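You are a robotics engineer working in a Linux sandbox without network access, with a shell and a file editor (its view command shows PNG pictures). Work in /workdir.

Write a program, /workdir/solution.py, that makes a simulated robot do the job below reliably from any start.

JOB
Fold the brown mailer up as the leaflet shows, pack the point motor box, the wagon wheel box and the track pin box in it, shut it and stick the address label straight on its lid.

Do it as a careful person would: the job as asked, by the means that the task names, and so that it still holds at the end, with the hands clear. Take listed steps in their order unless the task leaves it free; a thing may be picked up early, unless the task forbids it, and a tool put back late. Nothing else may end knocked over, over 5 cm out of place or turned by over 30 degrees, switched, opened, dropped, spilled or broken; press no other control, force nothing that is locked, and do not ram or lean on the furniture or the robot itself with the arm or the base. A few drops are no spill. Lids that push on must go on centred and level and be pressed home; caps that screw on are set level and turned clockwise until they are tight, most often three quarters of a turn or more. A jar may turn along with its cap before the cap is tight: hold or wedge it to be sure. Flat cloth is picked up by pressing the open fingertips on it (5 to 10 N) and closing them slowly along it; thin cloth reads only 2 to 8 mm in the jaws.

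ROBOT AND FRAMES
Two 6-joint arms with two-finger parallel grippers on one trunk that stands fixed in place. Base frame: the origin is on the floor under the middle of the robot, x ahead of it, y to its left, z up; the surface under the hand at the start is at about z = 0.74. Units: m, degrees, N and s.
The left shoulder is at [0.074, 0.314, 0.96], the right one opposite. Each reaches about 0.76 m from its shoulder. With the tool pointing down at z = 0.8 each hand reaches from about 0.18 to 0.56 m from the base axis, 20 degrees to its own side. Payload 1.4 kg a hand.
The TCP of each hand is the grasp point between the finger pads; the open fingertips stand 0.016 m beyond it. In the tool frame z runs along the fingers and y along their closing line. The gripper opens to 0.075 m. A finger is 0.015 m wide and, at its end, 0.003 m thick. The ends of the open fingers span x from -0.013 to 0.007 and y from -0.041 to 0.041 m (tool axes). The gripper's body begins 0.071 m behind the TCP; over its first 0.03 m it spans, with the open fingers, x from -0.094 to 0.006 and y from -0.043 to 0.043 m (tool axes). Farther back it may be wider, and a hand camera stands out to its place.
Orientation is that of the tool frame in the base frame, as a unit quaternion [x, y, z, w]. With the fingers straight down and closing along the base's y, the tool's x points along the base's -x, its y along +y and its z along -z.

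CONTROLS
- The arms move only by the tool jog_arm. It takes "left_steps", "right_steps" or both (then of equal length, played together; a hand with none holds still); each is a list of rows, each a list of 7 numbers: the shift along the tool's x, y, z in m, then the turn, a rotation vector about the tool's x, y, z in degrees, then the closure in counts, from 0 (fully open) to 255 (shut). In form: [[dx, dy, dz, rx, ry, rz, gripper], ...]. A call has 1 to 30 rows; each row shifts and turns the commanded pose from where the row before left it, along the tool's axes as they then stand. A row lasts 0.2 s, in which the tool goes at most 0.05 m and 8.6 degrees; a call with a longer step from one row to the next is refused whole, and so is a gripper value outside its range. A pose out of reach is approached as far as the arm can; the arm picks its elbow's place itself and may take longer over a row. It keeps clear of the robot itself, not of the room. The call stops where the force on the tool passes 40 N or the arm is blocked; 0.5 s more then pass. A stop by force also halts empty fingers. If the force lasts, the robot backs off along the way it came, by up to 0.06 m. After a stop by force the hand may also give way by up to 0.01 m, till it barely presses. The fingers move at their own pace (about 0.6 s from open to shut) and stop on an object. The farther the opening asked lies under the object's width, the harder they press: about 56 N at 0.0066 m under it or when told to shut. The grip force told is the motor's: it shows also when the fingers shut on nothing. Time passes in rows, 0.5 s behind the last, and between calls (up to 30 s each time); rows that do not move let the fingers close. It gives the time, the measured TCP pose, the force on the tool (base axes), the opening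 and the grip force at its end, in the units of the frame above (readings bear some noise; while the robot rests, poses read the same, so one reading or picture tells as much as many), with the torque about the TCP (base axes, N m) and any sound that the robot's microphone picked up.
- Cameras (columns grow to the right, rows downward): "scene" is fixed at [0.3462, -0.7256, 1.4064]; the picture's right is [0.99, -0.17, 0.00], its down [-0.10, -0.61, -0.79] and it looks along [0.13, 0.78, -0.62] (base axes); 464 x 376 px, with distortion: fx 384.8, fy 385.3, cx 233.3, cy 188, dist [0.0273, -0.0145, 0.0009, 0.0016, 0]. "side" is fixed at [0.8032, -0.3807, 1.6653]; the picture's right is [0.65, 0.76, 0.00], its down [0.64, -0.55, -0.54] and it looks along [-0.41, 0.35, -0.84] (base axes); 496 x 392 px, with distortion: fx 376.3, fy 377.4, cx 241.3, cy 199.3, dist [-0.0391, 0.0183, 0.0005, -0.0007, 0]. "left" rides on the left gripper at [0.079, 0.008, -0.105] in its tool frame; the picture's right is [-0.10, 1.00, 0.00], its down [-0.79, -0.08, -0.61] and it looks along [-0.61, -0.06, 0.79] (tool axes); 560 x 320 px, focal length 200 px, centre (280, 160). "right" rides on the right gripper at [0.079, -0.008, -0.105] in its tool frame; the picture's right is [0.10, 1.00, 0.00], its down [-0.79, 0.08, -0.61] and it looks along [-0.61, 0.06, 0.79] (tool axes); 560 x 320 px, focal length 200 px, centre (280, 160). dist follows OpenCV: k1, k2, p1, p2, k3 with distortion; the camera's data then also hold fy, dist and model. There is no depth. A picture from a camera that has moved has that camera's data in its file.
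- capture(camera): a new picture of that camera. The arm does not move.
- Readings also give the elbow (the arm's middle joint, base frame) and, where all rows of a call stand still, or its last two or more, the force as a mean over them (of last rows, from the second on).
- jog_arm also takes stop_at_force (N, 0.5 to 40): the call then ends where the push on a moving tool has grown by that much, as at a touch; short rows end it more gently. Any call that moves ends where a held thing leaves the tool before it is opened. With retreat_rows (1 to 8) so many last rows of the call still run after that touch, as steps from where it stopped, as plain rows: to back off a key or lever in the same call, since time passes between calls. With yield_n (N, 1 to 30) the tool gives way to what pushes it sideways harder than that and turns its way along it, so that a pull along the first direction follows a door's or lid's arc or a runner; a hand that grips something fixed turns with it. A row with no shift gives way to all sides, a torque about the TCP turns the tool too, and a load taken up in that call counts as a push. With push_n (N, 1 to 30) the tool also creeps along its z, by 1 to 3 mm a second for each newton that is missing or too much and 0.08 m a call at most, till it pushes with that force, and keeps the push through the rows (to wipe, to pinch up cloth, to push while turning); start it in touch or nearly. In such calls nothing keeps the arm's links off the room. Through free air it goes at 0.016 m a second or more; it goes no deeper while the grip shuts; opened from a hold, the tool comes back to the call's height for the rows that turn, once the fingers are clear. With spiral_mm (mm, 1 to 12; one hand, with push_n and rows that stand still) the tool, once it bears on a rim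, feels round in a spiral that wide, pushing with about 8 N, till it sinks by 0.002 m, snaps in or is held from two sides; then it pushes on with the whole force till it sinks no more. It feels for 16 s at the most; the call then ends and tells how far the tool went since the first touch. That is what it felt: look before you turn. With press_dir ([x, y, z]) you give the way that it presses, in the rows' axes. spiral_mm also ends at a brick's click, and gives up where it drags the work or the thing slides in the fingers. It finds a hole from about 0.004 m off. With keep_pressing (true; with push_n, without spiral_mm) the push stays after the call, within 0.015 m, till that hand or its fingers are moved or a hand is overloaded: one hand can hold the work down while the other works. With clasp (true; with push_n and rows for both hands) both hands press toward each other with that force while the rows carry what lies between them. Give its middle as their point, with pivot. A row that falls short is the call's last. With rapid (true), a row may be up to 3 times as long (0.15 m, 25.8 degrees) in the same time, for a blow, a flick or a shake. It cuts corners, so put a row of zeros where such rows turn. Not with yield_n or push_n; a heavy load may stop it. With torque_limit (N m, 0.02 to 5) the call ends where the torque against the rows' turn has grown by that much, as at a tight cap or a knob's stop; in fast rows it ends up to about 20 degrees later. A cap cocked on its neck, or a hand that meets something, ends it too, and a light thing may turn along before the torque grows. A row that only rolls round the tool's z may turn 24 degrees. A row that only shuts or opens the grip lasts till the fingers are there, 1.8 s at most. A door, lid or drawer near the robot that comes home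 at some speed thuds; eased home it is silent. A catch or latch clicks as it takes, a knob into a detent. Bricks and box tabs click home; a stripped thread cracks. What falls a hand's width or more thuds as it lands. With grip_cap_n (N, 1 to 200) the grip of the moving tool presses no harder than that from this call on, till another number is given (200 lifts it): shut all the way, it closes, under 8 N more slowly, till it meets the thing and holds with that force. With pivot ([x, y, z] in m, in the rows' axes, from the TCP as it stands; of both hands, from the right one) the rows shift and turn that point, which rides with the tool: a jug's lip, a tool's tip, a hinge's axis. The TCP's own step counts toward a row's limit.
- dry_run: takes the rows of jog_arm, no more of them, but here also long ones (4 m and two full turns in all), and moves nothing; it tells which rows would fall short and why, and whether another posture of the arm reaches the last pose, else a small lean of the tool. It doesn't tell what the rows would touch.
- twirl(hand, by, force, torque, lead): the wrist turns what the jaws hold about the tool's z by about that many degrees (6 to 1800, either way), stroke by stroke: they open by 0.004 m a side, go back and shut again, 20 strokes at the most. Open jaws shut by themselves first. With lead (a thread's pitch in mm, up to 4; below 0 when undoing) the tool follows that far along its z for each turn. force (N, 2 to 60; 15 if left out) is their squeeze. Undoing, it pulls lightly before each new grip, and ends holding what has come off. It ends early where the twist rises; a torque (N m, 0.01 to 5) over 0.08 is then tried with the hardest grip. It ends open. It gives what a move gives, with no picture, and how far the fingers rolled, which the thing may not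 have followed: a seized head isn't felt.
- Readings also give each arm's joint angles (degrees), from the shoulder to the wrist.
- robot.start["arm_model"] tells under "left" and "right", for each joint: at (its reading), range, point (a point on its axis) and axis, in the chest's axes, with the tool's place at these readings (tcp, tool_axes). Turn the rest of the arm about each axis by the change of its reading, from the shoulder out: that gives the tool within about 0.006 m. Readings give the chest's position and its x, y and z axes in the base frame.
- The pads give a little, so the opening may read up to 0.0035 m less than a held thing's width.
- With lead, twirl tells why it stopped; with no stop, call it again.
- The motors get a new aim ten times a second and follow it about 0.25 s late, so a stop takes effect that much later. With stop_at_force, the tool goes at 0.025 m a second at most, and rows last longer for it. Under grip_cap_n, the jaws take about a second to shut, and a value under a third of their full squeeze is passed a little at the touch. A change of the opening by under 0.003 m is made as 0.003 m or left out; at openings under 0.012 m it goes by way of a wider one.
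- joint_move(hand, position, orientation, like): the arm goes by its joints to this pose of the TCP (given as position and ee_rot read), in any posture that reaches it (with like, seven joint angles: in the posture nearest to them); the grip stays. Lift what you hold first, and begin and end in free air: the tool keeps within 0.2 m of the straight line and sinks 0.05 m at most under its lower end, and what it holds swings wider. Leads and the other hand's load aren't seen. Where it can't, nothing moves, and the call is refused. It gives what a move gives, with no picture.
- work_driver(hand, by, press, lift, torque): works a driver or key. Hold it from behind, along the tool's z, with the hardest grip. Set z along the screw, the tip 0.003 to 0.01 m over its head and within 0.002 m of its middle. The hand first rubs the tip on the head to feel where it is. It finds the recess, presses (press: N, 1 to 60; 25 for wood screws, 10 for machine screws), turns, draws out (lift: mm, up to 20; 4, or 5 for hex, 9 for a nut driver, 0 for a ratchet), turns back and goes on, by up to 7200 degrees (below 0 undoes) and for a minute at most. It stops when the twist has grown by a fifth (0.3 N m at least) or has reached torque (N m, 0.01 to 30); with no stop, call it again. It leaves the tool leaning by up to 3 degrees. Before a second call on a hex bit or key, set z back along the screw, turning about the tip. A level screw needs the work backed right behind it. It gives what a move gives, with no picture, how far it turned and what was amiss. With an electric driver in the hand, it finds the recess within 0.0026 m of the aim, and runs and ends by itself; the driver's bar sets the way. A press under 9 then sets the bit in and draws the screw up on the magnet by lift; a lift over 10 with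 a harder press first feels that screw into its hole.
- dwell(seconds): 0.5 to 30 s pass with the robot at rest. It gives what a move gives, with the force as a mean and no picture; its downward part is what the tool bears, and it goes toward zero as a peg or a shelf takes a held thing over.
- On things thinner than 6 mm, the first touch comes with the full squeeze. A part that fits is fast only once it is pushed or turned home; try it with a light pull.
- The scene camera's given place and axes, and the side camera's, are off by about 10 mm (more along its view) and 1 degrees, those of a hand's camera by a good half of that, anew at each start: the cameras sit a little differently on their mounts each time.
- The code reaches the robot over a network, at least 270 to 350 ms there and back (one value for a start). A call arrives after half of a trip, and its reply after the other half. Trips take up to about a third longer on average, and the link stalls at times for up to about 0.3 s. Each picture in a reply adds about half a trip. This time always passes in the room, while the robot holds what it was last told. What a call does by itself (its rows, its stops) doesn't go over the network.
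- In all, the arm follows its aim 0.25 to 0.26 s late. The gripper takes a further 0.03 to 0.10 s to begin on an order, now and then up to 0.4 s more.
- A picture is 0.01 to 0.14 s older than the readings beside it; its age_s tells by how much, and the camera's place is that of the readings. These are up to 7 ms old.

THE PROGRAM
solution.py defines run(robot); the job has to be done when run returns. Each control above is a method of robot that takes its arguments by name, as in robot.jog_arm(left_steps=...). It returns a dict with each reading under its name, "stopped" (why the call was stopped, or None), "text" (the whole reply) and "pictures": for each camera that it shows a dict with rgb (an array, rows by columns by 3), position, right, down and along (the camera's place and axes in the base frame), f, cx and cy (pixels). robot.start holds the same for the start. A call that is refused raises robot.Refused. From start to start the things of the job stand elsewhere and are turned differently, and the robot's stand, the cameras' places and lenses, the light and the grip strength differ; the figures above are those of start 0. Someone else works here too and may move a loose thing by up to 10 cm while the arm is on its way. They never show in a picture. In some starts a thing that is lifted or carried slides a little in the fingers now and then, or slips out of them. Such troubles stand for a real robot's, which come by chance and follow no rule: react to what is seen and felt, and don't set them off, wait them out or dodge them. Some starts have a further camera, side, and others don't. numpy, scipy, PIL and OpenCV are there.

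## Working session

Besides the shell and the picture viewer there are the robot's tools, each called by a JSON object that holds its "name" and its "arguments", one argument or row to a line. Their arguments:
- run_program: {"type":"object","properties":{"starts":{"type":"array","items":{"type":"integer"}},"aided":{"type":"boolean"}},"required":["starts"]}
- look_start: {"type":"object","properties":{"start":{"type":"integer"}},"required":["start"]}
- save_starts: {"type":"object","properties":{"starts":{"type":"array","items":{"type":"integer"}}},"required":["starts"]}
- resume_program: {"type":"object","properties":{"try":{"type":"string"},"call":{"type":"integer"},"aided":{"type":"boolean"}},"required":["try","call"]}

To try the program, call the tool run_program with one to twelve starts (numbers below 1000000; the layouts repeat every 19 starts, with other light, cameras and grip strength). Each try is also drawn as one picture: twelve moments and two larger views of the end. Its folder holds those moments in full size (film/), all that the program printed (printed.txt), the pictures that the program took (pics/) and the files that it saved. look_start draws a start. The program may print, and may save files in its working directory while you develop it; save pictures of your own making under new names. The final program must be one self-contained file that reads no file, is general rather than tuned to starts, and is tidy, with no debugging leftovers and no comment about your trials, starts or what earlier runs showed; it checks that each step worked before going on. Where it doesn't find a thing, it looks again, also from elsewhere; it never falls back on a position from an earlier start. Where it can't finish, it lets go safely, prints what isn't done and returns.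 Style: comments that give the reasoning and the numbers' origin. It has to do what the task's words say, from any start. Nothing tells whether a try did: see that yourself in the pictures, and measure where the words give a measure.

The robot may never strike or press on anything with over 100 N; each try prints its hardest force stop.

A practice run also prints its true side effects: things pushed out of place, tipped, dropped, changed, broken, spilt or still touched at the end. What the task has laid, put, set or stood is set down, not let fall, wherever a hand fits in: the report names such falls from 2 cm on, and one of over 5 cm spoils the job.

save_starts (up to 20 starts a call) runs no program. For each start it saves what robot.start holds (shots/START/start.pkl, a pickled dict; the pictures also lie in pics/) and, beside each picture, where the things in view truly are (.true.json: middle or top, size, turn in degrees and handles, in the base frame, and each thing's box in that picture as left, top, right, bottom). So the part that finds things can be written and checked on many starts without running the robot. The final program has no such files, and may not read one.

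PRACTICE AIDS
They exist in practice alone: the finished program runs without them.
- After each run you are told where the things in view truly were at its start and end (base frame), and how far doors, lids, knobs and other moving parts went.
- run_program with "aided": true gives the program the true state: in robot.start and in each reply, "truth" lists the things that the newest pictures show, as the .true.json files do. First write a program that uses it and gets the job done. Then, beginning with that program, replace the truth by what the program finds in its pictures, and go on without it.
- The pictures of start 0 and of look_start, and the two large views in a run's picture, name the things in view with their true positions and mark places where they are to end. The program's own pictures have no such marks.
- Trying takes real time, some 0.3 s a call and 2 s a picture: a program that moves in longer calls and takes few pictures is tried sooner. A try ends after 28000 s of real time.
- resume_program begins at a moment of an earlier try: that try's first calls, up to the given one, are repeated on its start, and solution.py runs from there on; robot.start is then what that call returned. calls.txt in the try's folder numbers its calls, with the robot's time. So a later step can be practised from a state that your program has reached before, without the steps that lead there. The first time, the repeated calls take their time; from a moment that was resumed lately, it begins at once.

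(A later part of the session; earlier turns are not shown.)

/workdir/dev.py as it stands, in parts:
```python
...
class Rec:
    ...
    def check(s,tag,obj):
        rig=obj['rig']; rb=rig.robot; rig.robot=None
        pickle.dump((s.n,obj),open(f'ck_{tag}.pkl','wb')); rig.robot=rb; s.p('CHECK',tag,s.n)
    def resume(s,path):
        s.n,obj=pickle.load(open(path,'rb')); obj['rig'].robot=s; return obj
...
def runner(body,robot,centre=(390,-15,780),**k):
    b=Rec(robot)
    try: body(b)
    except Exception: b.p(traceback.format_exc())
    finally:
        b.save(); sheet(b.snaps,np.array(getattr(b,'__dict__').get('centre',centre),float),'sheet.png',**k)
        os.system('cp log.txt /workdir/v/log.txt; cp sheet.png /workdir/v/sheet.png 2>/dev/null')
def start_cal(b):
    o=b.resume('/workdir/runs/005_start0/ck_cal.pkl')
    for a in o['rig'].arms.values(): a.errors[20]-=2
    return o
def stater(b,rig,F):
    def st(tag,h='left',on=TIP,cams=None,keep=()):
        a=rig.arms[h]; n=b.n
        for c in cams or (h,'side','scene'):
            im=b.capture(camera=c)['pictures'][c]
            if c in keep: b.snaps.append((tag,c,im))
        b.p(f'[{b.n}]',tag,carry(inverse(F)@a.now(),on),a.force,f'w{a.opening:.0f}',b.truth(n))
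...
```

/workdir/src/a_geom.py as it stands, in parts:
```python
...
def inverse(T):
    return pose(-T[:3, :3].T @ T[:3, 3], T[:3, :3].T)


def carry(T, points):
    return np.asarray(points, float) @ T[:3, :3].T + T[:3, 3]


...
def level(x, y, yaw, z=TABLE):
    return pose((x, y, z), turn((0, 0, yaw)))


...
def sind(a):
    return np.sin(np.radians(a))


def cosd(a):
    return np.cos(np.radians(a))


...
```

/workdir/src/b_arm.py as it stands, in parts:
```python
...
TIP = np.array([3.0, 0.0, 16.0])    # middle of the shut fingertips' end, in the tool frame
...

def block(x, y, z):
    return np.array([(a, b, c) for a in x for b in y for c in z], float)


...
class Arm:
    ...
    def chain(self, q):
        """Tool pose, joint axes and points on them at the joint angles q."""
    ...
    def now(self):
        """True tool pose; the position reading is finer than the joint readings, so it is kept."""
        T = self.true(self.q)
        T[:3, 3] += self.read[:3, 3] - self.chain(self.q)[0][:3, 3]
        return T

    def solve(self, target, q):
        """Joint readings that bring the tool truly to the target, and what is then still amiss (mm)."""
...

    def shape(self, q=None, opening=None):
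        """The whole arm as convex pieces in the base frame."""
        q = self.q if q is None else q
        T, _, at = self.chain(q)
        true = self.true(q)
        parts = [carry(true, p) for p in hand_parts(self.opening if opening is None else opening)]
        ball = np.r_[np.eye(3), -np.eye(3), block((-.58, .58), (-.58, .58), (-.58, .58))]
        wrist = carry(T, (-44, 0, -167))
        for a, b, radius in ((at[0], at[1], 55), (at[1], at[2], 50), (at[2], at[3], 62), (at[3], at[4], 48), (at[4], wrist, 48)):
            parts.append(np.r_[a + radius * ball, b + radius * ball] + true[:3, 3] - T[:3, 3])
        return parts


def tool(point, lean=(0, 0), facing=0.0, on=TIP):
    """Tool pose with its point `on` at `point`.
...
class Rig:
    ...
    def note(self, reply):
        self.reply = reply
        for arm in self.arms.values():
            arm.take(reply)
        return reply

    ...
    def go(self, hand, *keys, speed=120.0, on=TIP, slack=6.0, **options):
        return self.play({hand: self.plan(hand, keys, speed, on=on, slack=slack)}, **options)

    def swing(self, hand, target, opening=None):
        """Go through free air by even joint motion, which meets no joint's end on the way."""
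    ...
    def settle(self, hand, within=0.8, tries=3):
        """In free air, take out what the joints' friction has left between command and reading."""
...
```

```bash
cd /workdir; cat v/log.txt
```

```text
z8 [ 92.2 169.8  12.2] [0.1 0.3 0.4] [-0.2  0.7 -0.1 -0.4 -0.2  0.3] [-1. -1. -0.  1.  1. -0.]
z6 [ 91.8 170.2   9.6] [-0.9  0.2  0.4] [-0.1  0.6 -0.1 -0.4 -0.2  0.3] [ 1. -0.  2.  2. -0. -0.]
z4 [ 91.8 169.8   7.7] [-1.9 -0.2  0.4] [-0.2  0.6 -0.1 -0.3 -0.2  0.3] [ 4.  2.  5.  4. -1.  0.]
z2 [ 91.9 169.9   5.1] [-0.1 -0.4  1.4] [-0.2  0.5 -0.2 -0.1 -0.2  0.3] [ 2. -6. -3.  1. -1.  0.]
z0 [ 91.8 170.    3.3] [-0.6 -0.1  0.1] [-0.2  0.5 -0.1 -0.2 -0.2  0.3] [ 2.  1.  2.  2. -1.  0.]
z-2 [ 92.  170.4   2.2] [-1.1  0.7  4.1] [-0.1  0.6 -0.1 -0.4 -0.2  0.3] [ -1. -15.  -4.   4.  -0.   0.]
z-4 [ 91.8 170.3   1.9] [-0.6  0.5  6.8] [-0.1  0.8 -0.  -0.7 -0.2  0.3] [ -1. -27. -11.   4.  -1.   0.]
z-8 [ 91.6 169.5   1.1] [-1.7  1.7 10.9] [-0.1  1.   0.4 -1.5 -0.1  0.3] [ -4. -42. -15.   8.  -0.  -0.]
d12,0 [ 93.1 171.    1.9] [-3.   1.2  9.7] [-0.2  0.9  0.2 -3.5  0.1 -0.1] [ -0. -35.  -8.  12.  -1.   0.]
d-12,0 [ 90.2 168.6   1.4] [ 4.8  2.4 14.2] [ 0.1  1.1  0.6  0.5 -0.2  0.5] [-17. -67. -42.  -5.   3.  -1.]
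d0,12 [ 92.6 173.2   1.5] [ 1.9 -2.2 10.9] [-0.2  1.   0.4 -0.6  1.9 -0.8] [  6. -51. -30.  -3.  -6.   2.]
d0,-12 [ 91.  167.5   1.3] [-0.7  5.  11.9] [ 0.3  1.3 -0.1 -1.8 -1.9  0.6] [-20. -46. -17.   9.   6.  -1.]
z-4 [ 91.6 169.4   1.9] [-2.   0.8  6.4] [-0.1  0.7  0.2 -0.8  0.1 -0.2] [ -0. -23.  -6.   7.  -1.   0.]
z0 [ 91.9 168.8   2.9] [2.3 0.4 4.7] [-0.1  0.3  0.1 -0.3  0.1 -0.2] [ -6. -24. -16.  -3.   1.   0.]
z2 [ 92.9 168.7   4.1] [-1.3  0.  -0.8] [-0.1  0.1  0.3 -0.2  0.1 -0.2] [ 2.  6.  5.  2. -0.  0.]
z4 [ 92.4 168.6   5.2] [-0.1 -0.1  0. ] [-0.1 -0.   0.3 -0.3  0.1 -0.2] [ 1.  0.  1.  1. -0.  0.]
z6 [ 91.9 168.5   6.5] [ 0.6  0.4 -0.1] [-0.1 -0.   0.2 -0.2  0.1 -0.2] [-3. -1. -2. -1.  1. -0.]
z8 [-1.  -1.2 11.2] [-1.7  1.4 -0.3] [-0.1  0.4  0.2 -0.4  0.1 -0.4] [ 1.  6.  8.  5. -1.  1.]
z6 [ 0.3 -1.2  9.5] [ 0.5 -0.5  0.3] [ 0.   0.5  0.1 -0.2  0.1 -0.3] [ 0. -3. -3. -2. -0. -0.]
z4 [ 0.1 -1.   7.5] [-0.4 -0.4  1.3] [ 0.   0.6 -0.1 -0.1  0.1 -0.3] [ 3. -5. -2.  1. -0.  0.]
z2 [ 0.2 -0.1  5.4] [-1.9  1.2  1. ] [ 0.1  0.5 -0.  -0.2  0.1 -0.2] [ 2. -0.  5.  5. -1.  1.]
z0 [0.3 0.  4.6] [-1.1  0.8  2.5] [ 0.1  0.6  0.1 -0.5  0.1 -0.1] [ 1. -8. -1.  4.  0.  0.]
z-2 [ 0.  -0.1  4.3] [ 0.9 -3.1  7.7] [ 0.   0.8  0.  -0.7  0.1 -0.1] [  7. -39. -25.  -4.  -0.  -0.]
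z-4 [0.1 0.3 3.8] [-1.5  0.3  8.4] [ 0.1  0.9  0.1 -1.   0.  -0.1] [  4. -34. -13.   5.   0.   1.]
z-8 [-0.2  0.3  3.3] [-2.2 -0.2 13.2] [ 0.   1.1  0.6 -1.7 -0.1 -0.2] [  7. -55. -23.   7.   0.   1.]
d12,0 [1.5 1.5 2.9] [-4.3 -1.2 14.4] [-0.3  1.3  0.  -2.9  1.3 -0.9] [ 18. -59. -23.  10.  -3.   2.]
d-12,0 [-2.9 -1.3  2.7] [ 1.9 -2.  15.5] [ 0.1  1.2  0.3  0.1 -1.7  0.3] [ -0. -73. -42.  -3.   5.  -1.]
d0,12 [0.5 2.2 2.9] [-1.8 -4.4 16.8] [-0.4  1.3  0.6 -0.2  0.9 -0.6] [ 20. -77. -42.  -1.  -2.   0.]
d0,-12 [-2.3 -2.2  3.4] [-1.2  3.1 11.2] [ 0.1  1.4 -0.4 -2.7 -1.3  0.2] [ -6. -42. -12.  12.   5.   1.]
z-4 [-0.   0.4  4. ] [ 1.  -2.3 11.6] [-0.2  0.9  0.1 -0.9 -0.7 -0.4] [  4. -55. -32.  -2.   2.  -0.]
z0 [-0.1  0.1  4.9] [-1.  -1.5  5.9] [-0.2  0.6 -0.  -0.4 -0.5 -0.4] [  8. -27. -14.   1.  -1.   0.]
z2 [-0.1  0.   5.2] [-0.8  0.9  2. ] [-0.1  0.4 -0.  -0.2 -0.4 -0.4] [-0. -6. -0.  3.  1.  0.]
z4 [-0.1 -0.3  5.8] [-0.6  1.2 -0.3] [-0.1  0.3 -0.  -0.  -0.3 -0.4] [-2.  4.  5.  3.  0.  1.]
z6 [-0.   0.2  6.4] [-0.1 -0.9 -0.2] [-0.1  0.1 -0.1  0.2 -0.3 -0.4] [ 3. -0. -2. -2. -1.  1.]
z8 [ -89.3 -169.2    8.1] [-1.9  0.1  0.4] [-0.2 -0.3  0.7 -0.5 -0.1  0.4] [ 3.  2.  7.  4. -1. -0.]
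z6 [ -89.  -169.6    6.7] [ 0.  -0.5  0.6] [-0.1 -0.1  0.5 -0.6 -0.1  0.4] [-1. -1. -0.  1.  1. -0.]
z4 [ -88.9 -170.     4.4] [-0.2  1.3  0.2] [-0.1 -0.2  0.5 -0.6 -0.1  0.4] [ 4. -1. -1. -0. -2.  0.]
z2 [ -88.9 -170.1    1.9] [-0.2  0.5  1.3] [-0.  -0.2  0.6 -0.5 -0.1  0.4] [ 1. -3. -1.  1. -2.  0.]
z0 [ -89.3 -170.1    0.7] [-0.3 -1.6  7.2] [-0.1 -0.2  0.6 -0.7 -0.1  0.4] [ -3. -16.  -6.   3.   0.  -0.]
z-2 [ -89.4 -170.4    0.4] [-1.  -1.5 10.8] [ 0.1  0.   0.8 -1.3  0.   0.4] [ -2. -24.  -8.   5.  -1.   0.]
z-4 [ -89.8 -169.6    0.1] [-0.4 -0.9 16. ] [-0.   0.2  1.  -1.9  0.1  0.4] [ -1. -39. -19.   4.  -2.   0.]
z-8 [ -91.  -169.8   -1. ] [ 1.6 -3.1 28.1] [-0.   0.7  1.2 -3.   0.2  0.4] [ -9. -71. -38.   5.  -0.   0.]
d12,0 [ -89.1 -170.    -0.2] [ 0.3 -3.2 23.8] [-0.1  0.6  0.8 -4.5  1.1 -0.1] [ -8. -57. -26.   9.  -1.   1.]
d-12,0 [ -94.6 -169.7   -2.3] [ 4.9 -4.  29.8] [ 0.2  0.7  1.3 -1.5 -0.3  0.5] [-15. -76. -50.   0.   2.  -0.]
d0,12 [ -92.4 -168.6   -1.8] [ 2.2 -6.9 30.5] [ 0.4  0.6  1.2 -4.2 -2.1  1.1] [-20. -74. -36.   9.   8.  -1.]
d0,-12 [ -91.7 -172.1   -1.4] [ 1.   0.2 24.4] [ 0.   0.3  1.3 -2.2  3.  -0.5] [ -1. -62. -36.   3.  -7.   2.]
z-4 [ -89.8 -169.1   -0.1] [ 2.7 -3.  20.3] [ 0.3  0.   1.2 -2.1  0.6  0.1] [-11. -53. -33.   1.   1.   0.]
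z0 [ -89.6 -168.9    1.1] [ 1.6 -0.8  7.2] [ 0.2 -0.4  0.8 -1.   0.5  0.1] [ -4. -20. -15.  -1.   0.   0.]
z2 [ -89.3 -168.9    1.4] [ 0.9 -0.1  1.8] [ 0.1 -0.6  0.8 -0.5  0.4  0.1] [-2. -6. -6. -1.  0.  0.]
z4 [ -88.6 -168.7    2.4] [ 0.8  0.2 -1. ] [ 0.1 -0.8  0.7 -0.3  0.4  0.1] [-1.  1. -2. -2.  0.  0.]
z6 [ -88.4 -168.6    5. ] [-0.2 -0.3 -0.8] [ 0.1 -0.6  0.5 -0.1  0.4  0.2] [-1.  3.  2.  1.  1.  0.]
```

```bash
cd /workdir; cat > t9.py <<'E'
from dev import *
np.set_printoptions(precision=2)
D=pickle.load(open('v/stiff.pkl','rb'))
dq=np.array([d[1]-d[2] for d in D]); tau=np.array([d[5] for d in D]); site=np.eye(3)[np.arange(len(D))//23]
for j in range(6):
    A=np.c_[-tau[:,j],site]; c=np.linalg.lstsq(A,dq[:,j],rcond=None)[0]
    print(j,'deg/Nm',c[0].round(2),c[1:],np.std(A@c-dq[:,j]).round(2))
E
python t9.py
python - <<'E'
s=open('/workdir/src/b_arm.py').read()
s=s.replace('''

def block(x, y, z):''','''

# Degrees that each joint lags its command per N m of load, as the force readings give it.
GIVE = np.array([0.2, 0.13, 0.22, 2.7, 3.0, 4.5])


def block(x, y, z):''')
s=s.replace('''    def shape(self, q=None''','''    def pressing(self, target, force, on=TIP):
        """The command under which the tool stands at the target and presses there with this force (N)."""
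        q = self.solve(target, self.aim_q)[0]
        T, axes, at = self.chain(q)
        torque = np.cross(axes, (carry(T, on) - at) / 1000) @ force
        return target @ inverse(T) @ self.chain(q + GIVE * torque)[0]

    def shape(self, q=None''')
open('/workdir/src/b_arm.py','w').write(s)
E
cat > solution.py <<'E'
import sys; sys.path.insert(0,'/workdir')
from dev import *
def body(b):
    o=start_cal(b); rig=o['rig']; M=o['M']; F=M.frame; st=stater(b,rig,F); L=rig.arms['left']
    ON=np.array([3,20,16.]); O=np.zeros(3)
    rig.swing('right',F@tool((0,-55,60),(10,25),20),0); rig.go('right',F@tool((0,-55,-3),(10,25),20),speed=60); st('hold','right')
    P=lambda y,z,l=12: F@tool((92,y,z),(0,-l),0,ON)
    W=lambda T,fy,fz: L.pressing(T,F[:3,:3]@(0,fy,fz),ON)
    rig.swing('left',P(148,60),40); rig.go('left',P(148,10)); rig.settle('left')
    rig.go('left',W(P(148,1),0,-3),speed=20,on=ON); st('down',on=ON,cams=('left',))
    z0=carry(inverse(F)@L.now(),ON)[2]+0.1*L.force[2]
    rig.go('left',W(P(142,z0),-7,-0.5),speed=30,on=ON); st('in',on=ON,keep=('left',))
    def A(a,l=12,f=5,t=1): return W(P(90+52*cosd(a),z0+52*sind(a),l),-f*cosd(a)-t*sind(a),-f*sind(a)+t*cosd(a))
    rig.go('left',A(3,f=6),speed=8,on=ON)
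    for a in (20,40,60,80,100):
        rig.go('left',A(a-10),A(a),speed=20,on=ON); st(f'a{a}',on=ON,keep=('left',) if a in(40,80) else ())
    rig.go('left',P(110,75),on=ON); st('off',keep=('left',))
    b.check('ear',o)
def run(robot): runner(body,robot)
E
```

```text
0 deg/Nm 0.17 [-0.12  0.03 -0.05] 0.09
1 deg/Nm 0.14 [ 0.37  0.35 -0.41] 0.2
2 deg/Nm 0.11 [ 0.   -0.08  0.68] 0.2
3 deg/Nm 1.85 [-0.38 -0.34 -1.34] 0.73
4 deg/Nm 2.47 [-0.05 -0.07  0.23] 0.42
5 deg/Nm 3.16 [ 0.11 -0.16  0.34] 0.21
```

{"name": "resume_program", "arguments": {
  "try": "005_start0",
  "call": 88,
  "aided": true
}}

```text
start 0: the program ran to its end; ended at 165 s after 41 calls; force stops 0; side effects: parcel is still touched; picture: runs/013_start0/film.png
truly, at the start (base frame, m): brown mailer middle [0.381, -0.015, 0.741], turned -89.0 degrees; point motor box middle [0.573, 0.393, 0.754], turned -5.0 degrees; brown mailer inside top [0.385, -0.015, 0.743], turned -89.0 degrees; wagon wheel box middle [0.565, 0.311, 0.754], turned -5.0 degrees; track pin box middle [0.557, 0.229, 0.754], turned -5.0 degrees; address label middle [0.507, -0.368, 0.815], turned -97.0 degrees; brown mailer right front ear middle [0.291, -0.131, 0.741], turned to -0.0 degrees (shut 90.0, open 0.0); brown mailer front wall middle [0.288, -0.016, 0.741], turned to 0.0 degrees (shut 90.0, open 0.0); brown mailer right outer wall middle [0.382, -0.145, 0.741], turned to -0.0 degrees (shut 90.0, open 0.0); brown mailer right wall top middle [0.383, -0.185, 0.741], turned to 0.0 degrees (shut 90.0, open 0.0); brown mailer right inner wall middle [0.383, -0.224, 0.741], turned to 0.0 degrees (shut 90.0, open 0.0); brown mailer right back ear middle [0.474, -0.13, 0.741], turned to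 0.0 degrees (shut 90.0, open 0.0); brown mailer back wall middle [0.474, -0.014, 0.741], turned to -0.0 degrees (shut 90.0, open 0.0); brown mailer left front ear middle [0.288, 0.099, 0.741], turned to -0.0 degrees (shut 90.0, open 0.0); brown mailer left outer wall middle [0.38, 0.115, 0.741], turned to -0.0 degrees (shut 90.0, open 0.0); brown mailer left back ear middle [0.472, 0.101, 0.741], turned to 0.0 degrees (shut 90.0, open 0.0)
truly, at the end (base frame, m): brown mailer middle [0.382, -0.014, 0.741], turned -90.0 degrees; point motor box middle [0.573, 0.393, 0.754], turned -5.0 degrees; brown mailer inside top [0.386, -0.014, 0.743], turned -90.0 degrees; wagon wheel box middle [0.565, 0.311, 0.754], turned -5.0 degrees; track pin box middle [0.557, 0.229, 0.754], turned -5.0 degrees; address label middle [0.507, -0.368, 0.815], turned -97.0 degrees; brown mailer right outer wall middle [0.382, -0.144, 0.741], turned to 0.0 degrees (shut 90.0, open 0.0); brown mailer left back ear middle [0.473, 0.101, 0.742], turned to 0.0 degrees (shut 90.0, open 0.0); brown mailer right back ear middle [0.474, -0.129, 0.742], turned to 0.0 degrees (shut 90.0, open 0.0); brown mailer right front ear middle [0.291, -0.13, 0.742], turned to 0.0 degrees (shut 90.0, open 0.0); brown mailer right wall top middle [0.383, -0.184, 0.742], turned to -0.0 degrees (shut 90.0, open 0.0); brown mailer back wall middle [0.475, -0.014, 0.741], turned to 0.0 degrees (shut 90.0, open 0.0); brown mailer front wall middle [0.289, -0.015, 0.742], turned to 0.0 degrees (shut 90.0, open 0.0); brown mailer left lid wing middle [0.565, 0.096, 0.742], turned to -0.0 degrees (shut 90.0, open 0.0); brown mailer left outer wall middle [0.381, 0.116, 0.742], turned to 0.1 degrees (shut 90.0, open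 0.0); brown mailer right inner wall middle [0.383, -0.223, 0.742], turned to -0.0 degrees (shut 90.0, open 0.0)
truly, parts that move: brown mailer right front ear turns from 90 (shut) to 0 (open) degrees: -0 at the start, -0 to -0 on the way, 0 at the end; brown mailer front wall turns from 90 (shut) to 0 (open) degrees: 0 at the start, 0 to 0 on the way, 0 at the end; brown mailer right outer wall turns from 90 (shut) to 0 (open) degrees: -0 at the start, -0 to -0 on the way, 0 at the end; brown mailer right wall top turns from 90 (shut) to 0 (open) degrees: 0 at the start, 0 to 0 on the way, -0 at the end; brown mailer right inner wall turns from 90 (shut) to 0 (open) degrees: 0 at the start, 0 to 0 on the way, -0 at the end; brown mailer right back ear turns from 90 (shut) to 0 (open) degrees: 0 at the start, 0 to 0 on the way, 0 at the end; brown mailer back wall turns from 90 (shut) to 0 (open) degrees: -0 at the start, -0 to -0 on the way, 0 at the end; brown mailer left front ear turns from 90 (shut) to 0 (open) degrees: -0 at the start, -0 to -0 on the way, -0 at the end
```

```bash
cd /workdir; cat v/log.txt
```

```text
[93] hold [ -0.6 -53.5   3.3] [-1.5 -6.5 16.2] w0 M=[381, -15, 741],1,t0
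[100] down [ 92.  148.6   2.8] [-2.2  0.6  2.2] w40 M=[381, -15, 741],1,t0
[104] in [ 92.8 139.6   4.5] [2.  4.7 0.6] w40 M=[382, -15, 741],0,t0
[109] a20 [ 92.6 132.   21.1] [ 0.  -0.6 -1. ] w40 M=[382, -15, 741],0,t0
[113] a40 [ 93.  120.2  35.7] [ 0.3 -0.6 -0.1] w40 M=[382, -15, 741],0,t0
[117] a60 [ 93.6 107.8  48.8] [-2.9  0.9 -0.1] w40 M=[382, -15, 741],0,t0
[121] a80 [93.6 96.2 54. ] [-0.2  1.2 -0.5] w40 M=[382, -14, 741],0,t0
[125] a100 [93.1 82.6 53. ] [-2.3  0.8  0.3] w40 M=[382, -14, 741],0,t0
[129] off [93.4 92.3 80.5] [ 1.6 -0.6 -0.9] w40 M=[382, -14, 741],0,t0
CHECK ear 129
```

View /workdir/v/sheet.png

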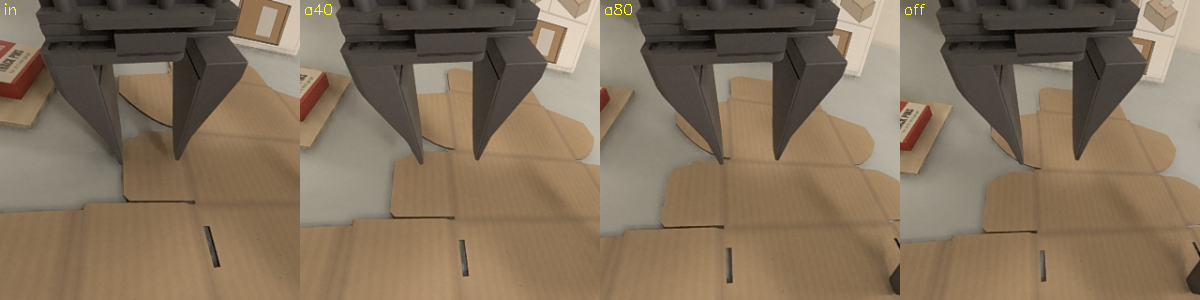

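```bash
cd /workdir; sed -i 's/^GIVE = .*/GIVE = np.array([0.2, 0.14, 0.15, 2.4, 2.7, 3.5])/' src/b_arm.py; cat > solution.py <<'E'
import sys; sys.path.insert(0,'/workdir')
from dev import *
def body(b):
    o=start_cal(b); rig=o['rig']; M=o['M']; F=M.frame; st=stater(b,rig,F)
    def hold(h,x):
        s=SIDE[h]; T=lambda z:F@tool((x,s*50,z),(10,-s*25),-s*20)
        rig.swing(h,T(60),0); rig.go(h,T(12)); rig.go(h,rig.arms[h].pressing(T(5),-UP*20),speed=30); st('hold',h,cams=(h,))
    def peel(h,x,y0,r,lean=12,down=3,f=8,speed=20,top=55):
        s=SIDE[h]; L=rig.arms[h]; ON=np.array([3,20*s,16.])
        P=lambda y,z,l=lean: F@tool((x,s*y,z),(0,-s*l),0,ON)
        W=lambda T,fy,fz: L.pressing(T,F[:3,:3]@(0,s*fy,fz),ON)
        rig.swing(h,P(y0+r+6,70),40); rig.go(h,P(y0+r+6,10)); rig.settle(h)
        rig.go(h,W(P(y0+r+6,1),0,-4),speed=20,on=ON); st('down',h,on=ON,cams=(h,))
        z0=carry(inverse(F)@L.now(),ON)[2]+0.1*L.force[2]
        rig.go(h,W(P(y0+r,z0),-f,-down),speed=30,on=ON); st('in',h,on=ON,cams=(h,))
        def A(a,f=f*.75,t=.5): return W(P(y0+r*cosd(a),z0+r*sind(a)),-f*cosd(a)-t*sind(a),-f*sind(a)+t*cosd(a))
        rig.go(h,A(4,f=f),speed=speed/2,on=ON)
        for a in (15,35,top):
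            rig.go(h,A(a-10),A(a),speed=speed,on=ON); st(f'a{a}',h,on=ON,cams=(h,))
        rig.go(h,P(y0+r*cosd(top)+10,r*sind(top)+25),on=ON); st('off',h,on=ON,cams=(h,),keep=(h,))
        rig.go(h,P(y0+r,110),on=ON)
    hold('right',90); peel('left',88,90,52); rig.go('right',F@tool((90,-70,70),(10,25),20))
    hold('right',-90); peel('left',-85,90,52,lean=6); rig.go('right',F@tool((-90,-70,70),(10,25),20)); rig.swing('right',tool((350,-300,950)))
    hold('left',90); peel('right',88,90,52,lean=20); rig.go('left',F@tool((90,50,90),(10,-25),-20))
    hold('left',-90); peel('right',-85,90,52,f=6,speed=40)
    b.check('ears',o)
def run(robot): runner(body,robot)
E
```

```text
(no output)
```

{"name": "resume_program", "arguments": {
  "try": "005_start0",
  "call": 88,
  "aided": true
}}

```text
start 0: the program ran to its end; ended at 240 s after 92 calls; force stops 0; side effects: parcel front is still touched; picture: runs/014_start0/film.png
truly, at the start (base frame, m): brown mailer middle [0.381, -0.015, 0.741], turned -89.0 degrees; point motor box middle [0.573, 0.393, 0.754], turned -5.0 degrees; brown mailer inside top [0.385, -0.015, 0.743], turned -89.0 degrees; wagon wheel box middle [0.565, 0.311, 0.754], turned -5.0 degrees; track pin box middle [0.557, 0.229, 0.754], turned -5.0 degrees; address label middle [0.507, -0.368, 0.815], turned -97.0 degrees; brown mailer right front ear middle [0.291, -0.131, 0.741], turned to -0.0 degrees (shut 90.0, open 0.0); brown mailer front wall middle [0.288, -0.016, 0.741], turned to 0.0 degrees (shut 90.0, open 0.0); brown mailer right outer wall middle [0.382, -0.145, 0.741], turned to -0.0 degrees (shut 90.0, open 0.0); brown mailer right wall top middle [0.383, -0.185, 0.741], turned to 0.0 degrees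 (shut 90.0, open 0.0); brown mailer right inner wall middle [0.383, -0.224, 0.741], turned to 0.0 degrees (shut 90.0, open 0.0); brown mailer right back ear middle [0.474, -0.13, 0.741], turned to 0.0 degrees (shut 90.0, open 0.0); brown mailer back wall middle [0.474, -0.014, 0.741], turned to -0.0 degrees (shut 90.0, open 0.0); brown mailer left front ear middle [0.288, 0.099, 0.741], turned to -0.0 degrees (shut 90.0, open 0.0); brown mailer left outer wall middle [0.38, 0.115, 0.741], turned to -0.0 degrees (shut 90.0, open 0.0); brown mailer left back ear middle [0.472, 0.101, 0.741], turned to 0.0 degrees (shut 90.0, open 0.0)
truly, at the end (base frame, m): brown mailer middle [0.379, -0.017, 0.742], turned -89.0 degrees; point motor box middle [0.573, 0.393, 0.754], turned -5.0 degrees; brown mailer inside top [0.383, -0.017, 0.743], turned -89.0 degrees; wagon wheel box middle [0.565, 0.311, 0.754], turned -5.0 degrees; track pin box middle [0.557, 0.229, 0.754], turned -5.0 degrees; address label middle [0.507, -0.368, 0.815], turned -97.0 degrees; brown mailer left front ear middle [0.286, 0.096, 0.75], turned to 20.0 degrees (shut 90.0, open 0.0); brown mailer front wall middle [0.286, -0.018, 0.741], turned to 0.0 degrees (shut 90.0, open 0.0); brown mailer left outer wall middle [0.377, 0.113, 0.742], turned to 0.0 degrees (shut 90.0, open 0.0); brown mailer right front ear middle [0.289, -0.131, 0.751], turned to 20.9 degrees (shut 90.0, open 0.0); brown mailer left wall top middle [0.377, 0.153, 0.742], turned to -0.0 degrees (shut 90.0, open 0.0); brown mailer right outer wall middle [0.381, -0.147, 0.742], turned to 0.0 degrees (shut 90.0, open 0.0); brown mailer right wall top middle [0.381, -0.186, 0.742], turned to -0.0 degrees (shut 90.0, open 0.0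); brown mailer right inner wall middle [0.382, -0.226, 0.742], turned to -0.0 degrees (shut 90.0, open 0.0); brown mailer left inner wall middle [0.376, 0.192, 0.742], turned to -0.0 degrees (shut 90.0, open 0.0); brown mailer left back ear middle [0.469, 0.098, 0.75], turned to 20.2 degrees (shut 90.0, open 0.0)
truly, parts that move: brown mailer right front ear turns from 90 (shut) to 0 (open) degrees: -0 at the start, -0 to 48.7 on the way, 20.9 at the end; brown mailer front wall turns from 90 (shut) to 0 (open) degrees: 0 at the start, 0 to 0 on the way, 0 at the end; brown mailer right outer wall turns from 90 (shut) to 0 (open) degrees: -0 at the start, -0 to -0 on the way, 0 at the end; brown mailer right wall top turns from 90 (shut) to 0 (open) degrees: 0 at the start, 0 to 0 on the way, -0 at the end; brown mailer right inner wall turns from 90 (shut) to 0 (open) degrees: 0 at the start, 0 to 0 on the way, -0 at the end; brown mailer right back ear turns from 90 (shut) to 0 (open) degrees: 0 at the start, 0 to 13.3 on the way, 2.6 at the end; brown mailer back wall turns from 90 (shut) to 0 (open) degrees: -0 at the start, -0 to -0 on the way, 0 at the end; brown mailer left front ear turns from 90 (shut) to 0 (open) degrees: -0 at the start, -0 to 47.7 on the way, 20 at the end
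```

```bash
cd /workdir; cat v/log.txt
```

```text
[92] hold [ 83.  -51.5   2.2] [ 0.9 -2.4 19.3] w0 M=[381, -15, 742],1,t0
[99] down [ 88.1 149.1   2. ] [-0.3  0.7  5.7] w40 M=[381, -15, 742],1,t0
[101] in [ 87.3 139.5   3.1] [-1.6  5.7  1.7] w40 M=[381, -15, 742],1,t0
[104] a15 [ 87.9 139.2  12.6] [-0.6  2.9 -1.5] w40 LBear=9 M=[381, -15, 742],1,t0
[106] a35 [ 87.3 134.   28. ] [0.2 3.5 0.9] w40 LBear=28 M=[381, -15, 742],1,t0
[108] a55 [ 87.  123.5  41.9] [-2.3  3.1  1.1] w40 LBear=48 M=[381, -15, 742],1,t0
[110] off [ 86.3 130.3  65. ] [-0.6  0.1 -0.8] w40 LBear=20 M=[381, -15, 742],1,t0
[116] hold [-97.4 -57.    2.7] [ 1.  -6.1 24.3] w0 LBear=20 M=[381, -16, 741],0,t0
[121] down [-85.  148.7   0.3] [0.1 0.2 5.6] w40 LBear=20 M=[381, -16, 742],0,t0
[123] in [-84.8 139.5   0.3] [0.4 4.5 3.4] w40 LBear=20 M=[381, -16, 742],0,t0
[126] a15 [-84.6 138.8  10.9] [ 0.5  3.8 -1.5] w40 LBear=20 LFear=11 M=[381, -16, 742],0,t0
[128] a35 [-84.7 132.8  27.7] [0.  2.6 0. ] w40 LBear=20 LFear=30 M=[381, -16, 742],0,t0
[130] a55 [-85.  123.5  39.8] [0.5 2.9 1.7] w40 LBear=20 LFear=48 M=[381, -16, 742],0,t0
[132] off [-84.9 129.9  64. ] [-0.2 -0.3 -0.4] w40 LBear=20 LFear=20 M=[381, -16, 742],0,t0
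[139] hold [85.2 52.9  2.5] [-0.7  3.7 21.6] w0 LBear=20 LFear=20 M=[380, -17, 742],1,t0
[146] down [  88.  -147.8    2.5] [-0.5  0.5  0.7] w40 LBear=20 M=[380, -17, 742],1,t0
[148] in [  89.2 -140.4    3.3] [ 2.3 -6.1  2.5] w40 LBear=20 M=[380, -17, 742],1,t0
[151] a15 [  89.5 -140.1   15.6] [ 3.  -3.4 -1.5] w40 RBear=13 LBear=20 M=[380, -17, 742],1,t0
[153] a35 [  89.7 -123.4   33.1] [-0.9 -0.5  0. ] w40 RBear=3 LBear=20 M=[380, -17, 742],1,t0
[155] a55 [  89.5 -111.9   46.7] [-1.3 -0.1  0.1] w40 RBear=3 LBear=20 M=[380, -17, 742],1,t0
[157] off [  88.8 -127.2   68.3] [ 0.  -0.2 -0.2] w40 RBear=3 LBear=20 M=[380, -17, 742],1,t0
[163] hold [-94.5  56.2   2.2] [-0.5  6.5 24.8] w0 RBear=3 LFear=20 M=[379, -17, 742],1,t0
[168] down [ -84.6 -148.9    0.6] [ 1.1 -0.2  5.2] w40 RBear=3 LFear=20 M=[379, -17, 742],1,t0
[170] in [ -85.  -141.9    0.6] [-0.2 -5.9  5.9] w40 RBear=3 LFear=20 M=[379, -17, 742],1,t0
[173] a15 [ -84.3 -141.1   11.5] [-1.  -3.4 -1.8] w40 RBear=3 RFear=11 LFear=20 M=[379, -17, 742],1,t0
[175] a35 [ -84.7 -135.1   27.8] [-0.8 -5.2 -0.3] w40 RBear=3 RFear=30 LFear=20 M=[379, -17, 742],1,t0
[177] a55 [ -85.1 -124.5   41.1] [ 0.  -4.4  1.2] w40 RBear=3 RFear=49 LFear=20 M=[379, -17, 742],1,t0
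[179] off [ -84.  -128.9   65.3] [ 0.  -0.2 -0.3] w40 LBear=20 RFear=21 LFear=20 M=[379, -17, 742],1,t0
CHECK ears 180
```

View /workdir/v/sheet.png

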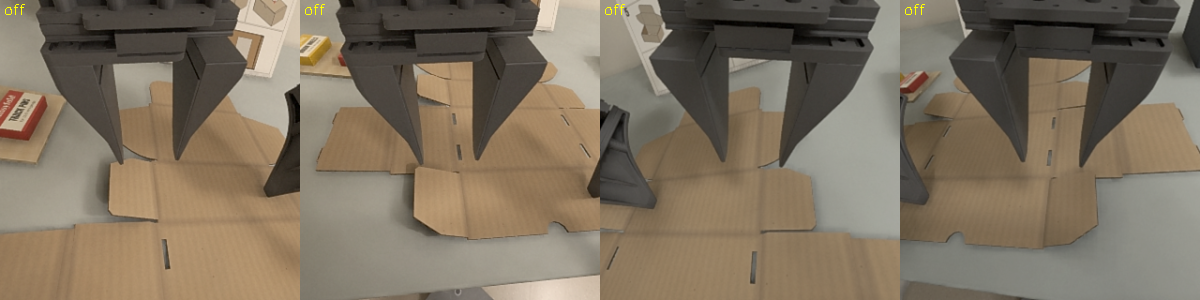

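```bash
cd /workdir; cat > solution.py <<'E'
import sys; sys.path.insert(0,'/workdir')
from dev import *
def body(b):
    o=b.resume('/workdir/runs/014_start0/ck_ears.pkl'); rig=o['rig']; M=o['M']; F=M.frame@level(-1.5,-2,0,0); st=stater(b,rig,F)
    h='right'; s=-1; ON=np.array([3,20*s,16.]); x=-85
    P=lambda y,z,l: F@tool((x,s*y,z),(0,-s*l),0,ON)
    A=lambda a,r=34: P(90+r*cosd(a)+1.5*sind(a),1.5+r*sind(a)-1.5*cosd(a),np.interp(a,(0,40,90,150),(45,45,10,-10)))
    rig.go(h,P(150,40,45),P(150,6,45),P(132,6,45),on=ON,speed=50); st('under',h,on=ON,cams=(h,),keep=(h,))
    rig.go(h,(A(15),70),on=ON); ON=np.array([3,35*s,16.]); rig.go(h,A(15),on=ON)
    for top,wait in ((60,0),(60,10),(90,0),(90,0),(90,20),(110,0)):
        rig.go(h,*[A(a) for a in range(20,top+1,10)],on=ON,speed=40)
        if wait: rig.note(b.dwell(seconds=wait))
        st(f'top{top} {wait}',h,on=ON,cams=(h,),keep=(h,) if not wait else ())
        rig.go(h,*[A(a) for a in range(top,10,-10)],on=ON,speed=60); st('  off',h,on=ON,cams=(h,))
    rig.note(b.dwell(seconds=30)); st('  later',h,on=ON,cams=(h,))
def run(robot): runner(body,robot)
E
```

```text
(no output)
```

{"name": "resume_program", "arguments": {
  "try": "014_start0",
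  "call": 180,
  "aided": true
}}

```text
start 0: the program ran to its end; ended at 342 s after 32 calls; force stops 0; side effects: parcel front is still touched; picture: runs/015_start0/film.png
truly, at the start (base frame, m): brown mailer middle [0.381, -0.015, 0.741], turned -89.0 degrees; point motor box middle [0.573, 0.393, 0.754], turned -5.0 degrees; brown mailer inside top [0.385, -0.015, 0.743], turned -89.0 degrees; wagon wheel box middle [0.565, 0.311, 0.754], turned -5.0 degrees; track pin box middle [0.557, 0.229, 0.754], turned -5.0 degrees; address label middle [0.507, -0.368, 0.815], turned -97.0 degrees; brown mailer right front ear middle [0.291, -0.131, 0.741], turned to -0.0 degrees (shut 90.0, open 0.0); brown mailer front wall middle [0.288, -0.016, 0.741], turned to 0.0 degrees (shut 90.0, open 0.0); brown mailer right outer wall middle [0.382, -0.145, 0.741], turned to -0.0 degrees (shut 90.0, open 0.0); brown mailer right wall top middle [0.383, -0.185, 0.741], turned to 0.0 degrees (shut 90.0, open 0.0); brown mailer right inner wall middle [0.383, -0.224, 0.741], turned to 0.0 degrees (shut 90.0, open 0.0); brown mailer right back ear middle [0.474, -0.13, 0.741], turned to 0.0 degrees (shut 90.0, open 0.0); brown mailer back wall middle [0.474, -0.014, 0.741], turned to -0.0 degrees (shut 90.0, open 0.0); brown mailer left front ear middle [0.288, 0.099, 0.741], turned to -0.0 degrees (shut 90.0, open 0.0); brown mailer left outer wall middle [0.38, 0.115, 0.741], turned to -0.0 degrees (shut 90.0, open 0.0); brown mailer left back ear middle [0.472, 0.101, 0.741], turned to 0.0 degrees (shut 90.0, open 0.0)
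truly, at the end (base frame, m): brown mailer middle [0.379, -0.017, 0.742], turned -89.0 degrees; point motor box middle [0.573, 0.393, 0.754], turned -5.0 degrees; brown mailer inside top [0.383, -0.017, 0.743], turned -89.0 degrees; wagon wheel box middle [0.565, 0.311, 0.754], turned -5.0 degrees; track pin box middle [0.557, 0.229, 0.754], turned -5.0 degrees; address label middle [0.507, -0.368, 0.815], turned -97.0 degrees; brown mailer right front ear middle [0.289, -0.123, 0.762], turned to 52.8 degrees (shut 90.0, open 0.0); brown mailer left front ear middle [0.286, 0.096, 0.75], turned to 20.0 degrees (shut 90.0, open 0.0); brown mailer front wall middle [0.286, -0.018, 0.741], turned to 0.0 degrees (shut 90.0, open 0.0); brown mailer right outer wall middle [0.381, -0.147, 0.742], turned to -0.0 degrees (shut 90.0, open 0.0); brown mailer right wall top middle [0.381, -0.187, 0.742], turned to -0.0 degrees (shut 90.0, open 0.0); brown mailer left outer wall middle [0.377, 0.113, 0.742], turned to 0.0 degrees (shut 90.0, open 0.0); brown mailer right inner wall middle [0.381, -0.226, 0.742], turned to 0.0 degrees (shut 90.0, open 0.0); brown mailer left wall top middle [0.377, 0.153, 0.742], turned to -0.0 degrees (shut 90.0, open 0.0); brown mailer left inner wall middle [0.377, 0.192, 0.742], turned to -0.0 degrees (shut 90.0, open 0.0); brown mailer right back ear middle [0.472, -0.131, 0.743], turned to 2.8 degrees (shut 90.0, open 0.0)
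truly, parts that move: brown mailer right front ear turns from 90 (shut) to 0 (open) degrees: -0 at the start, -0 to 100.1 on the way, 52.8 at the end; brown mailer front wall turns from 90 (shut) to 0 (open) degrees: 0 at the start, 0 to 0 on the way, 0 at the end; brown mailer right outer wall turns from 90 (shut) to 0 (open) degrees: -0 at the start, -0 to -0 on the way, -0 at the end; brown mailer right wall top turns from 90 (shut) to 0 (open) degrees: 0 at the start, 0 to 0 on the way, -0 at the end; brown mailer right inner wall turns from 90 (shut) to 0 (open) degrees: 0 at the start, 0 to 0 on the way, 0 at the end; brown mailer right back ear turns from 90 (shut) to 0 (open) degrees: 0 at the start, 0 to 13.3 on the way, 2.8 at the end; brown mailer back wall turns from 90 (shut) to 0 (open) degrees: -0 at the start, -0 to -0 on the way, -0 at the end; brown mailer left front ear turns from 90 (shut) to 0 (open) degrees: -0 at the start, -0 to 47.7 on the way, 20 at the end
```

```bash
cd /workdir; cat v/log.txt
```

```text
[182] under [ -84.2 -131.5    6. ] [-0.4 -0.5  0.3] w40 RFear=21 LFear=20 RBear=3 M=[379, -17, 742],1,t0
[186] top60 0 [ -85.4 -109.7   27.8] [-0.1 -0.6 -1.7] w70 RFear=56 LFear=20 RBear=3 M=[379, -17, 742],1,t0
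[188]   off [ -84.7 -122.6   10.2] [ 0.  -0.4  0.4] w70 RFear=28 LFear=20 RBear=3 M=[379, -17, 742],1,t0
[191] top60 10 [ -84.6 -110.1   27.2] [-0.3 -0.5 -1.4] w70 RFear=55 LFear=20 RBear=3 M=[379, -17, 742],1,t0
[193]   off [ -83.5 -122.    10.8] [-0.3  0.   0. ] w70 RFear=30 LFear=20 RBear=3 M=[379, -17, 742],1,t0
[195] top90 0 [-85.1 -94.7  34. ] [-2.6 -1.6 -0.4] w70 RFear=82 LFear=20 RBear=3 M=[379, -17, 742],1,t0
[197]   off [ -85.4 -121.8   10.1] [0.  0.1 0.6] w70 RFear=41 LFear=20 RBear=3 M=[379, -17, 742],1,t0
[199] top90 0 [-85.9 -93.9  34.3] [-0.8 -2.  -1. ] w70 RFear=83 LFear=20 LBear=20 M=[379, -17, 742],1,t0
[201]   off [ -84.5 -122.1   10.5] [ 1.  -0.3  1.1] w70 RFear=44 LFear=20 RBear=3 M=[379, -17, 742],1,t0
[204] top90 20 [-85.2 -94.1  34.8] [-0.7 -1.3 -0.1] w70 RFear=83 LFear=20 RBear=3 M=[379, -17, 742],1,t0
[206]   off [ -84.8 -123.3   10.1] [-0.2 -0.4  1.5] w70 RFear=48 LFear=20 RBear=3 M=[379, -17, 742],1,t0
[208] top110 0 [-85.1 -84.2  32.8] [ 0.  -2.4  0.8] w70 RFear=100 LFear=20 M=[379, -17, 742],1,t0
[210]   off [ -84.7 -122.5   10.9] [0.4 0.  1.6] w70 RFear=53 LFear=20 RBear=3 M=[379, -17, 742],1,t0
[212]   later [ -85.1 -122.7   10.6] [-0.1  0.1  0.3] w70 RFear=53 LFear=20 RBear=3 M=[379, -17, 742],1,t0
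```

View /workdir/v/sheet.png

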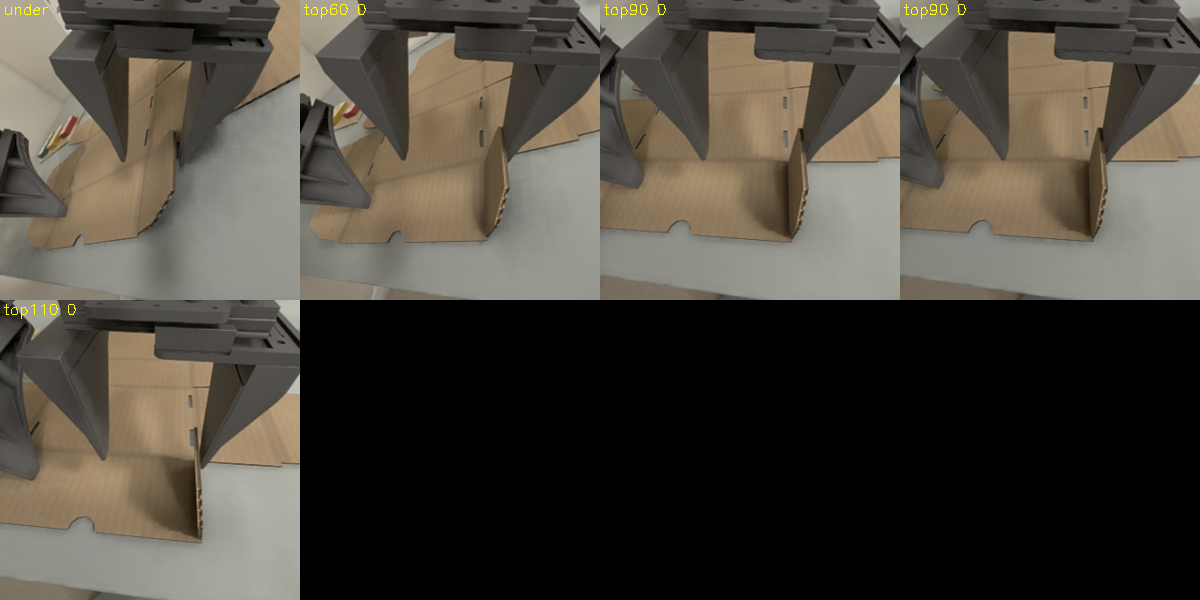

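```bash
cd /workdir
cat > solution.py <<'E'
import sys; sys.path.insert(0,'/workdir')
from dev import *
def body(b):
    o=b.resume('/workdir/runs/014_start0/ck_ears.pkl'); rig=o['rig']; M=o['M']; F=M.frame@level(-1.5,-2,0,0); st=stater(b,rig,F)
    h='right'; s=-1; ON=np.array([3,20*s,16.]); x=-85
    P=lambda y,z,l: F@tool((x,s*y,z),(0,-s*l),0,ON)
    A=lambda a,r=34: P(90+r*cosd(a)+1.5*sind(a),1.5+r*sind(a)-1.5*cosd(a),np.interp(a,(0,40,90,150),(45,45,25,20)))
    rig.go(h,P(150,40,45),P(150,6,45),P(132,6,45),on=ON,speed=50)
    rig.go(h,(A(15),70),on=ON); ON=np.array([3,35*s,16.]); rig.go(h,A(15),on=ON)
    for top,wait,n in ((105,0,1),(105,0,6),(105,1,1),(105,2,1),(105,4,1),(140,0,1),(170,0,1),(195,0,1),(195,1,1)):
        if top==140:
            rig.go(h,P(140,20,45),(P(140,20,45),0),on=ON); ON=np.array([3,0,16.]); rig.go(h,A(15),on=ON)
        for i in range(n):
            if i: rig.go(h,*[A(a) for a in range(top,30,-10)],on=ON,speed=100)
            rig.go(h,*[A(a) for a in range(top%10+30,top+1,10)],on=ON,speed=60)
        for i in range(wait): rig.note(b.dwell(seconds=30))
        st(f'top{top} {wait} {n}',h,on=ON,cams=(h,),keep=(h,) if top>105 else ())
        rig.go(h,*[A(a) for a in range(top,20,-10)],on=ON,speed=60); st('  off',h,on=ON,cams=(h,))
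    rig.note(b.dwell(seconds=30)); st('  later',h,on=ON,cams=(h,))
def run(robot): runner(body,robot)
E
```

```text
(no output)
```

{"name": "resume_program", "arguments": {
  "try": "014_start0",
  "call": 180,
  "aided": true
}}

```text
start 0: the program ran to its end; ended at 600 s after 61 calls; force stops 9, the hardest at 59 N; side effects: parcel front is still touched; parcel right front ear is still touched; picture: runs/016_start0/film.png
truly, at the start (base frame, m): brown mailer middle [0.381, -0.015, 0.741], turned -89.0 degrees; point motor box middle [0.573, 0.393, 0.754], turned -5.0 degrees; brown mailer inside top [0.385, -0.015, 0.743], turned -89.0 degrees; wagon wheel box middle [0.565, 0.311, 0.754], turned -5.0 degrees; track pin box middle [0.557, 0.229, 0.754], turned -5.0 degrees; address label middle [0.507, -0.368, 0.815], turned -97.0 degrees; brown mailer right front ear middle [0.291, -0.131, 0.741], turned to -0.0 degrees (shut 90.0, open 0.0); brown mailer front wall middle [0.288, -0.016, 0.741], turned to 0.0 degrees (shut 90.0, open 0.0); brown mailer right outer wall middle [0.382, -0.145, 0.741], turned to -0.0 degrees (shut 90.0, open 0.0); brown mailer right wall top middle [0.383, -0.185, 0.741], turned to 0.0 degrees (shut 90.0, open 0.0); brown mailer right inner wall middle [0.383, -0.224, 0.741], turned to 0.0 degrees (shut 90.0, open 0.0); brown mailer right back ear middle [0.474, -0.13, 0.741], turned to 0.0 degrees (shut 90.0, open 0.0); brown mailer back wall middle [0.474, -0.014, 0.741], turned to -0.0 degrees (shut 90.0, open 0.0); brown mailer left front ear middle [0.288, 0.099, 0.741], turned to -0.0 degrees (shut 90.0, open 0.0); brown mailer left outer wall middle [0.38, 0.115, 0.741], turned to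 -0.0 degrees (shut 90.0, open 0.0); brown mailer left back ear middle [0.472, 0.101, 0.741], turned to 0.0 degrees (shut 90.0, open 0.0)
truly, at the end (base frame, m): brown mailer middle [0.376, -0.002, 0.742], turned -92.0 degrees; point motor box middle [0.573, 0.393, 0.754], turned -5.0 degrees; brown mailer inside top [0.38, -0.002, 0.743], turned -92.0 degrees; wagon wheel box middle [0.565, 0.311, 0.754], turned -5.0 degrees; track pin box middle [0.557, 0.229, 0.754], turned -5.0 degrees; address label middle [0.507, -0.368, 0.815], turned -97.0 degrees; brown mailer right front ear middle [0.28, -0.098, 0.765], turned to 67.1 degrees (shut 90.0, open 0.0); brown mailer left front ear middle [0.289, 0.115, 0.75], turned to 19.8 degrees (shut 90.0, open 0.0); brown mailer front wall middle [0.283, 0.002, 0.741], turned to 0.1 degrees (shut 90.0, open 0.0); brown mailer right outer wall middle [0.37, -0.132, 0.742], turned to 0.2 degrees (shut 90.0, open 0.0); brown mailer right wall top middle [0.369, -0.172, 0.742], turned to -0.0 degrees (shut 90.0, open 0.0); brown mailer left outer wall middle [0.381, 0.128, 0.742], turned to 0.1 degrees (shut 90.0, open 0.0); brown mailer right inner wall middle [0.367, -0.211, 0.742], turned to -0.0 degrees (shut 90.0, open 0.0); brown mailer left wall top middle [0.383, 0.168, 0.742], turned to -0.0 degrees (shut 90.0, open 0.0); brown mailer left inner wall middle [0.384, 0.207, 0.742], turned to -0.0 degrees (shut 90.0, open 0.0); brown mailer right back ear middle [0.463, -0.121, 0.743], turned to 3.0 degrees (shut 90.0, open 0.0)
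truly, parts that move: brown mailer right front ear turns from 90 (shut) to 0 (open) degrees: -0 at the start, -0 to 103.4 on the way, 67.1 at the end; brown mailer front wall turns from 90 (shut) to 0 (open) degrees: 0 at the start, 0 to 0.1 on the way, 0.1 at the end; brown mailer right outer wall turns from 90 (shut) to 0 (open) degrees: -0 at the start, -0 to 0.2 on the way, 0.2 at the end; brown mailer right wall top turns from 90 (shut) to 0 (open) degrees: 0 at the start, 0 to 0 on the way, -0 at the end; brown mailer right inner wall turns from 90 (shut) to 0 (open) degrees: 0 at the start, 0 to 0 on the way, -0 at the end; brown mailer right back ear turns from 90 (shut) to 0 (open) degrees: 0 at the start, 0 to 3 on the way, 3 at the end; brown mailer back wall turns from 90 (shut) to 0 (open) degrees: -0 at the start, -0 to -0 on the way, -0 at the end; brown mailer left front ear turns from 90 (shut) to 0 (open) degrees: -0 at the start, -0 to 20 on the way, 19.8 at the end
```

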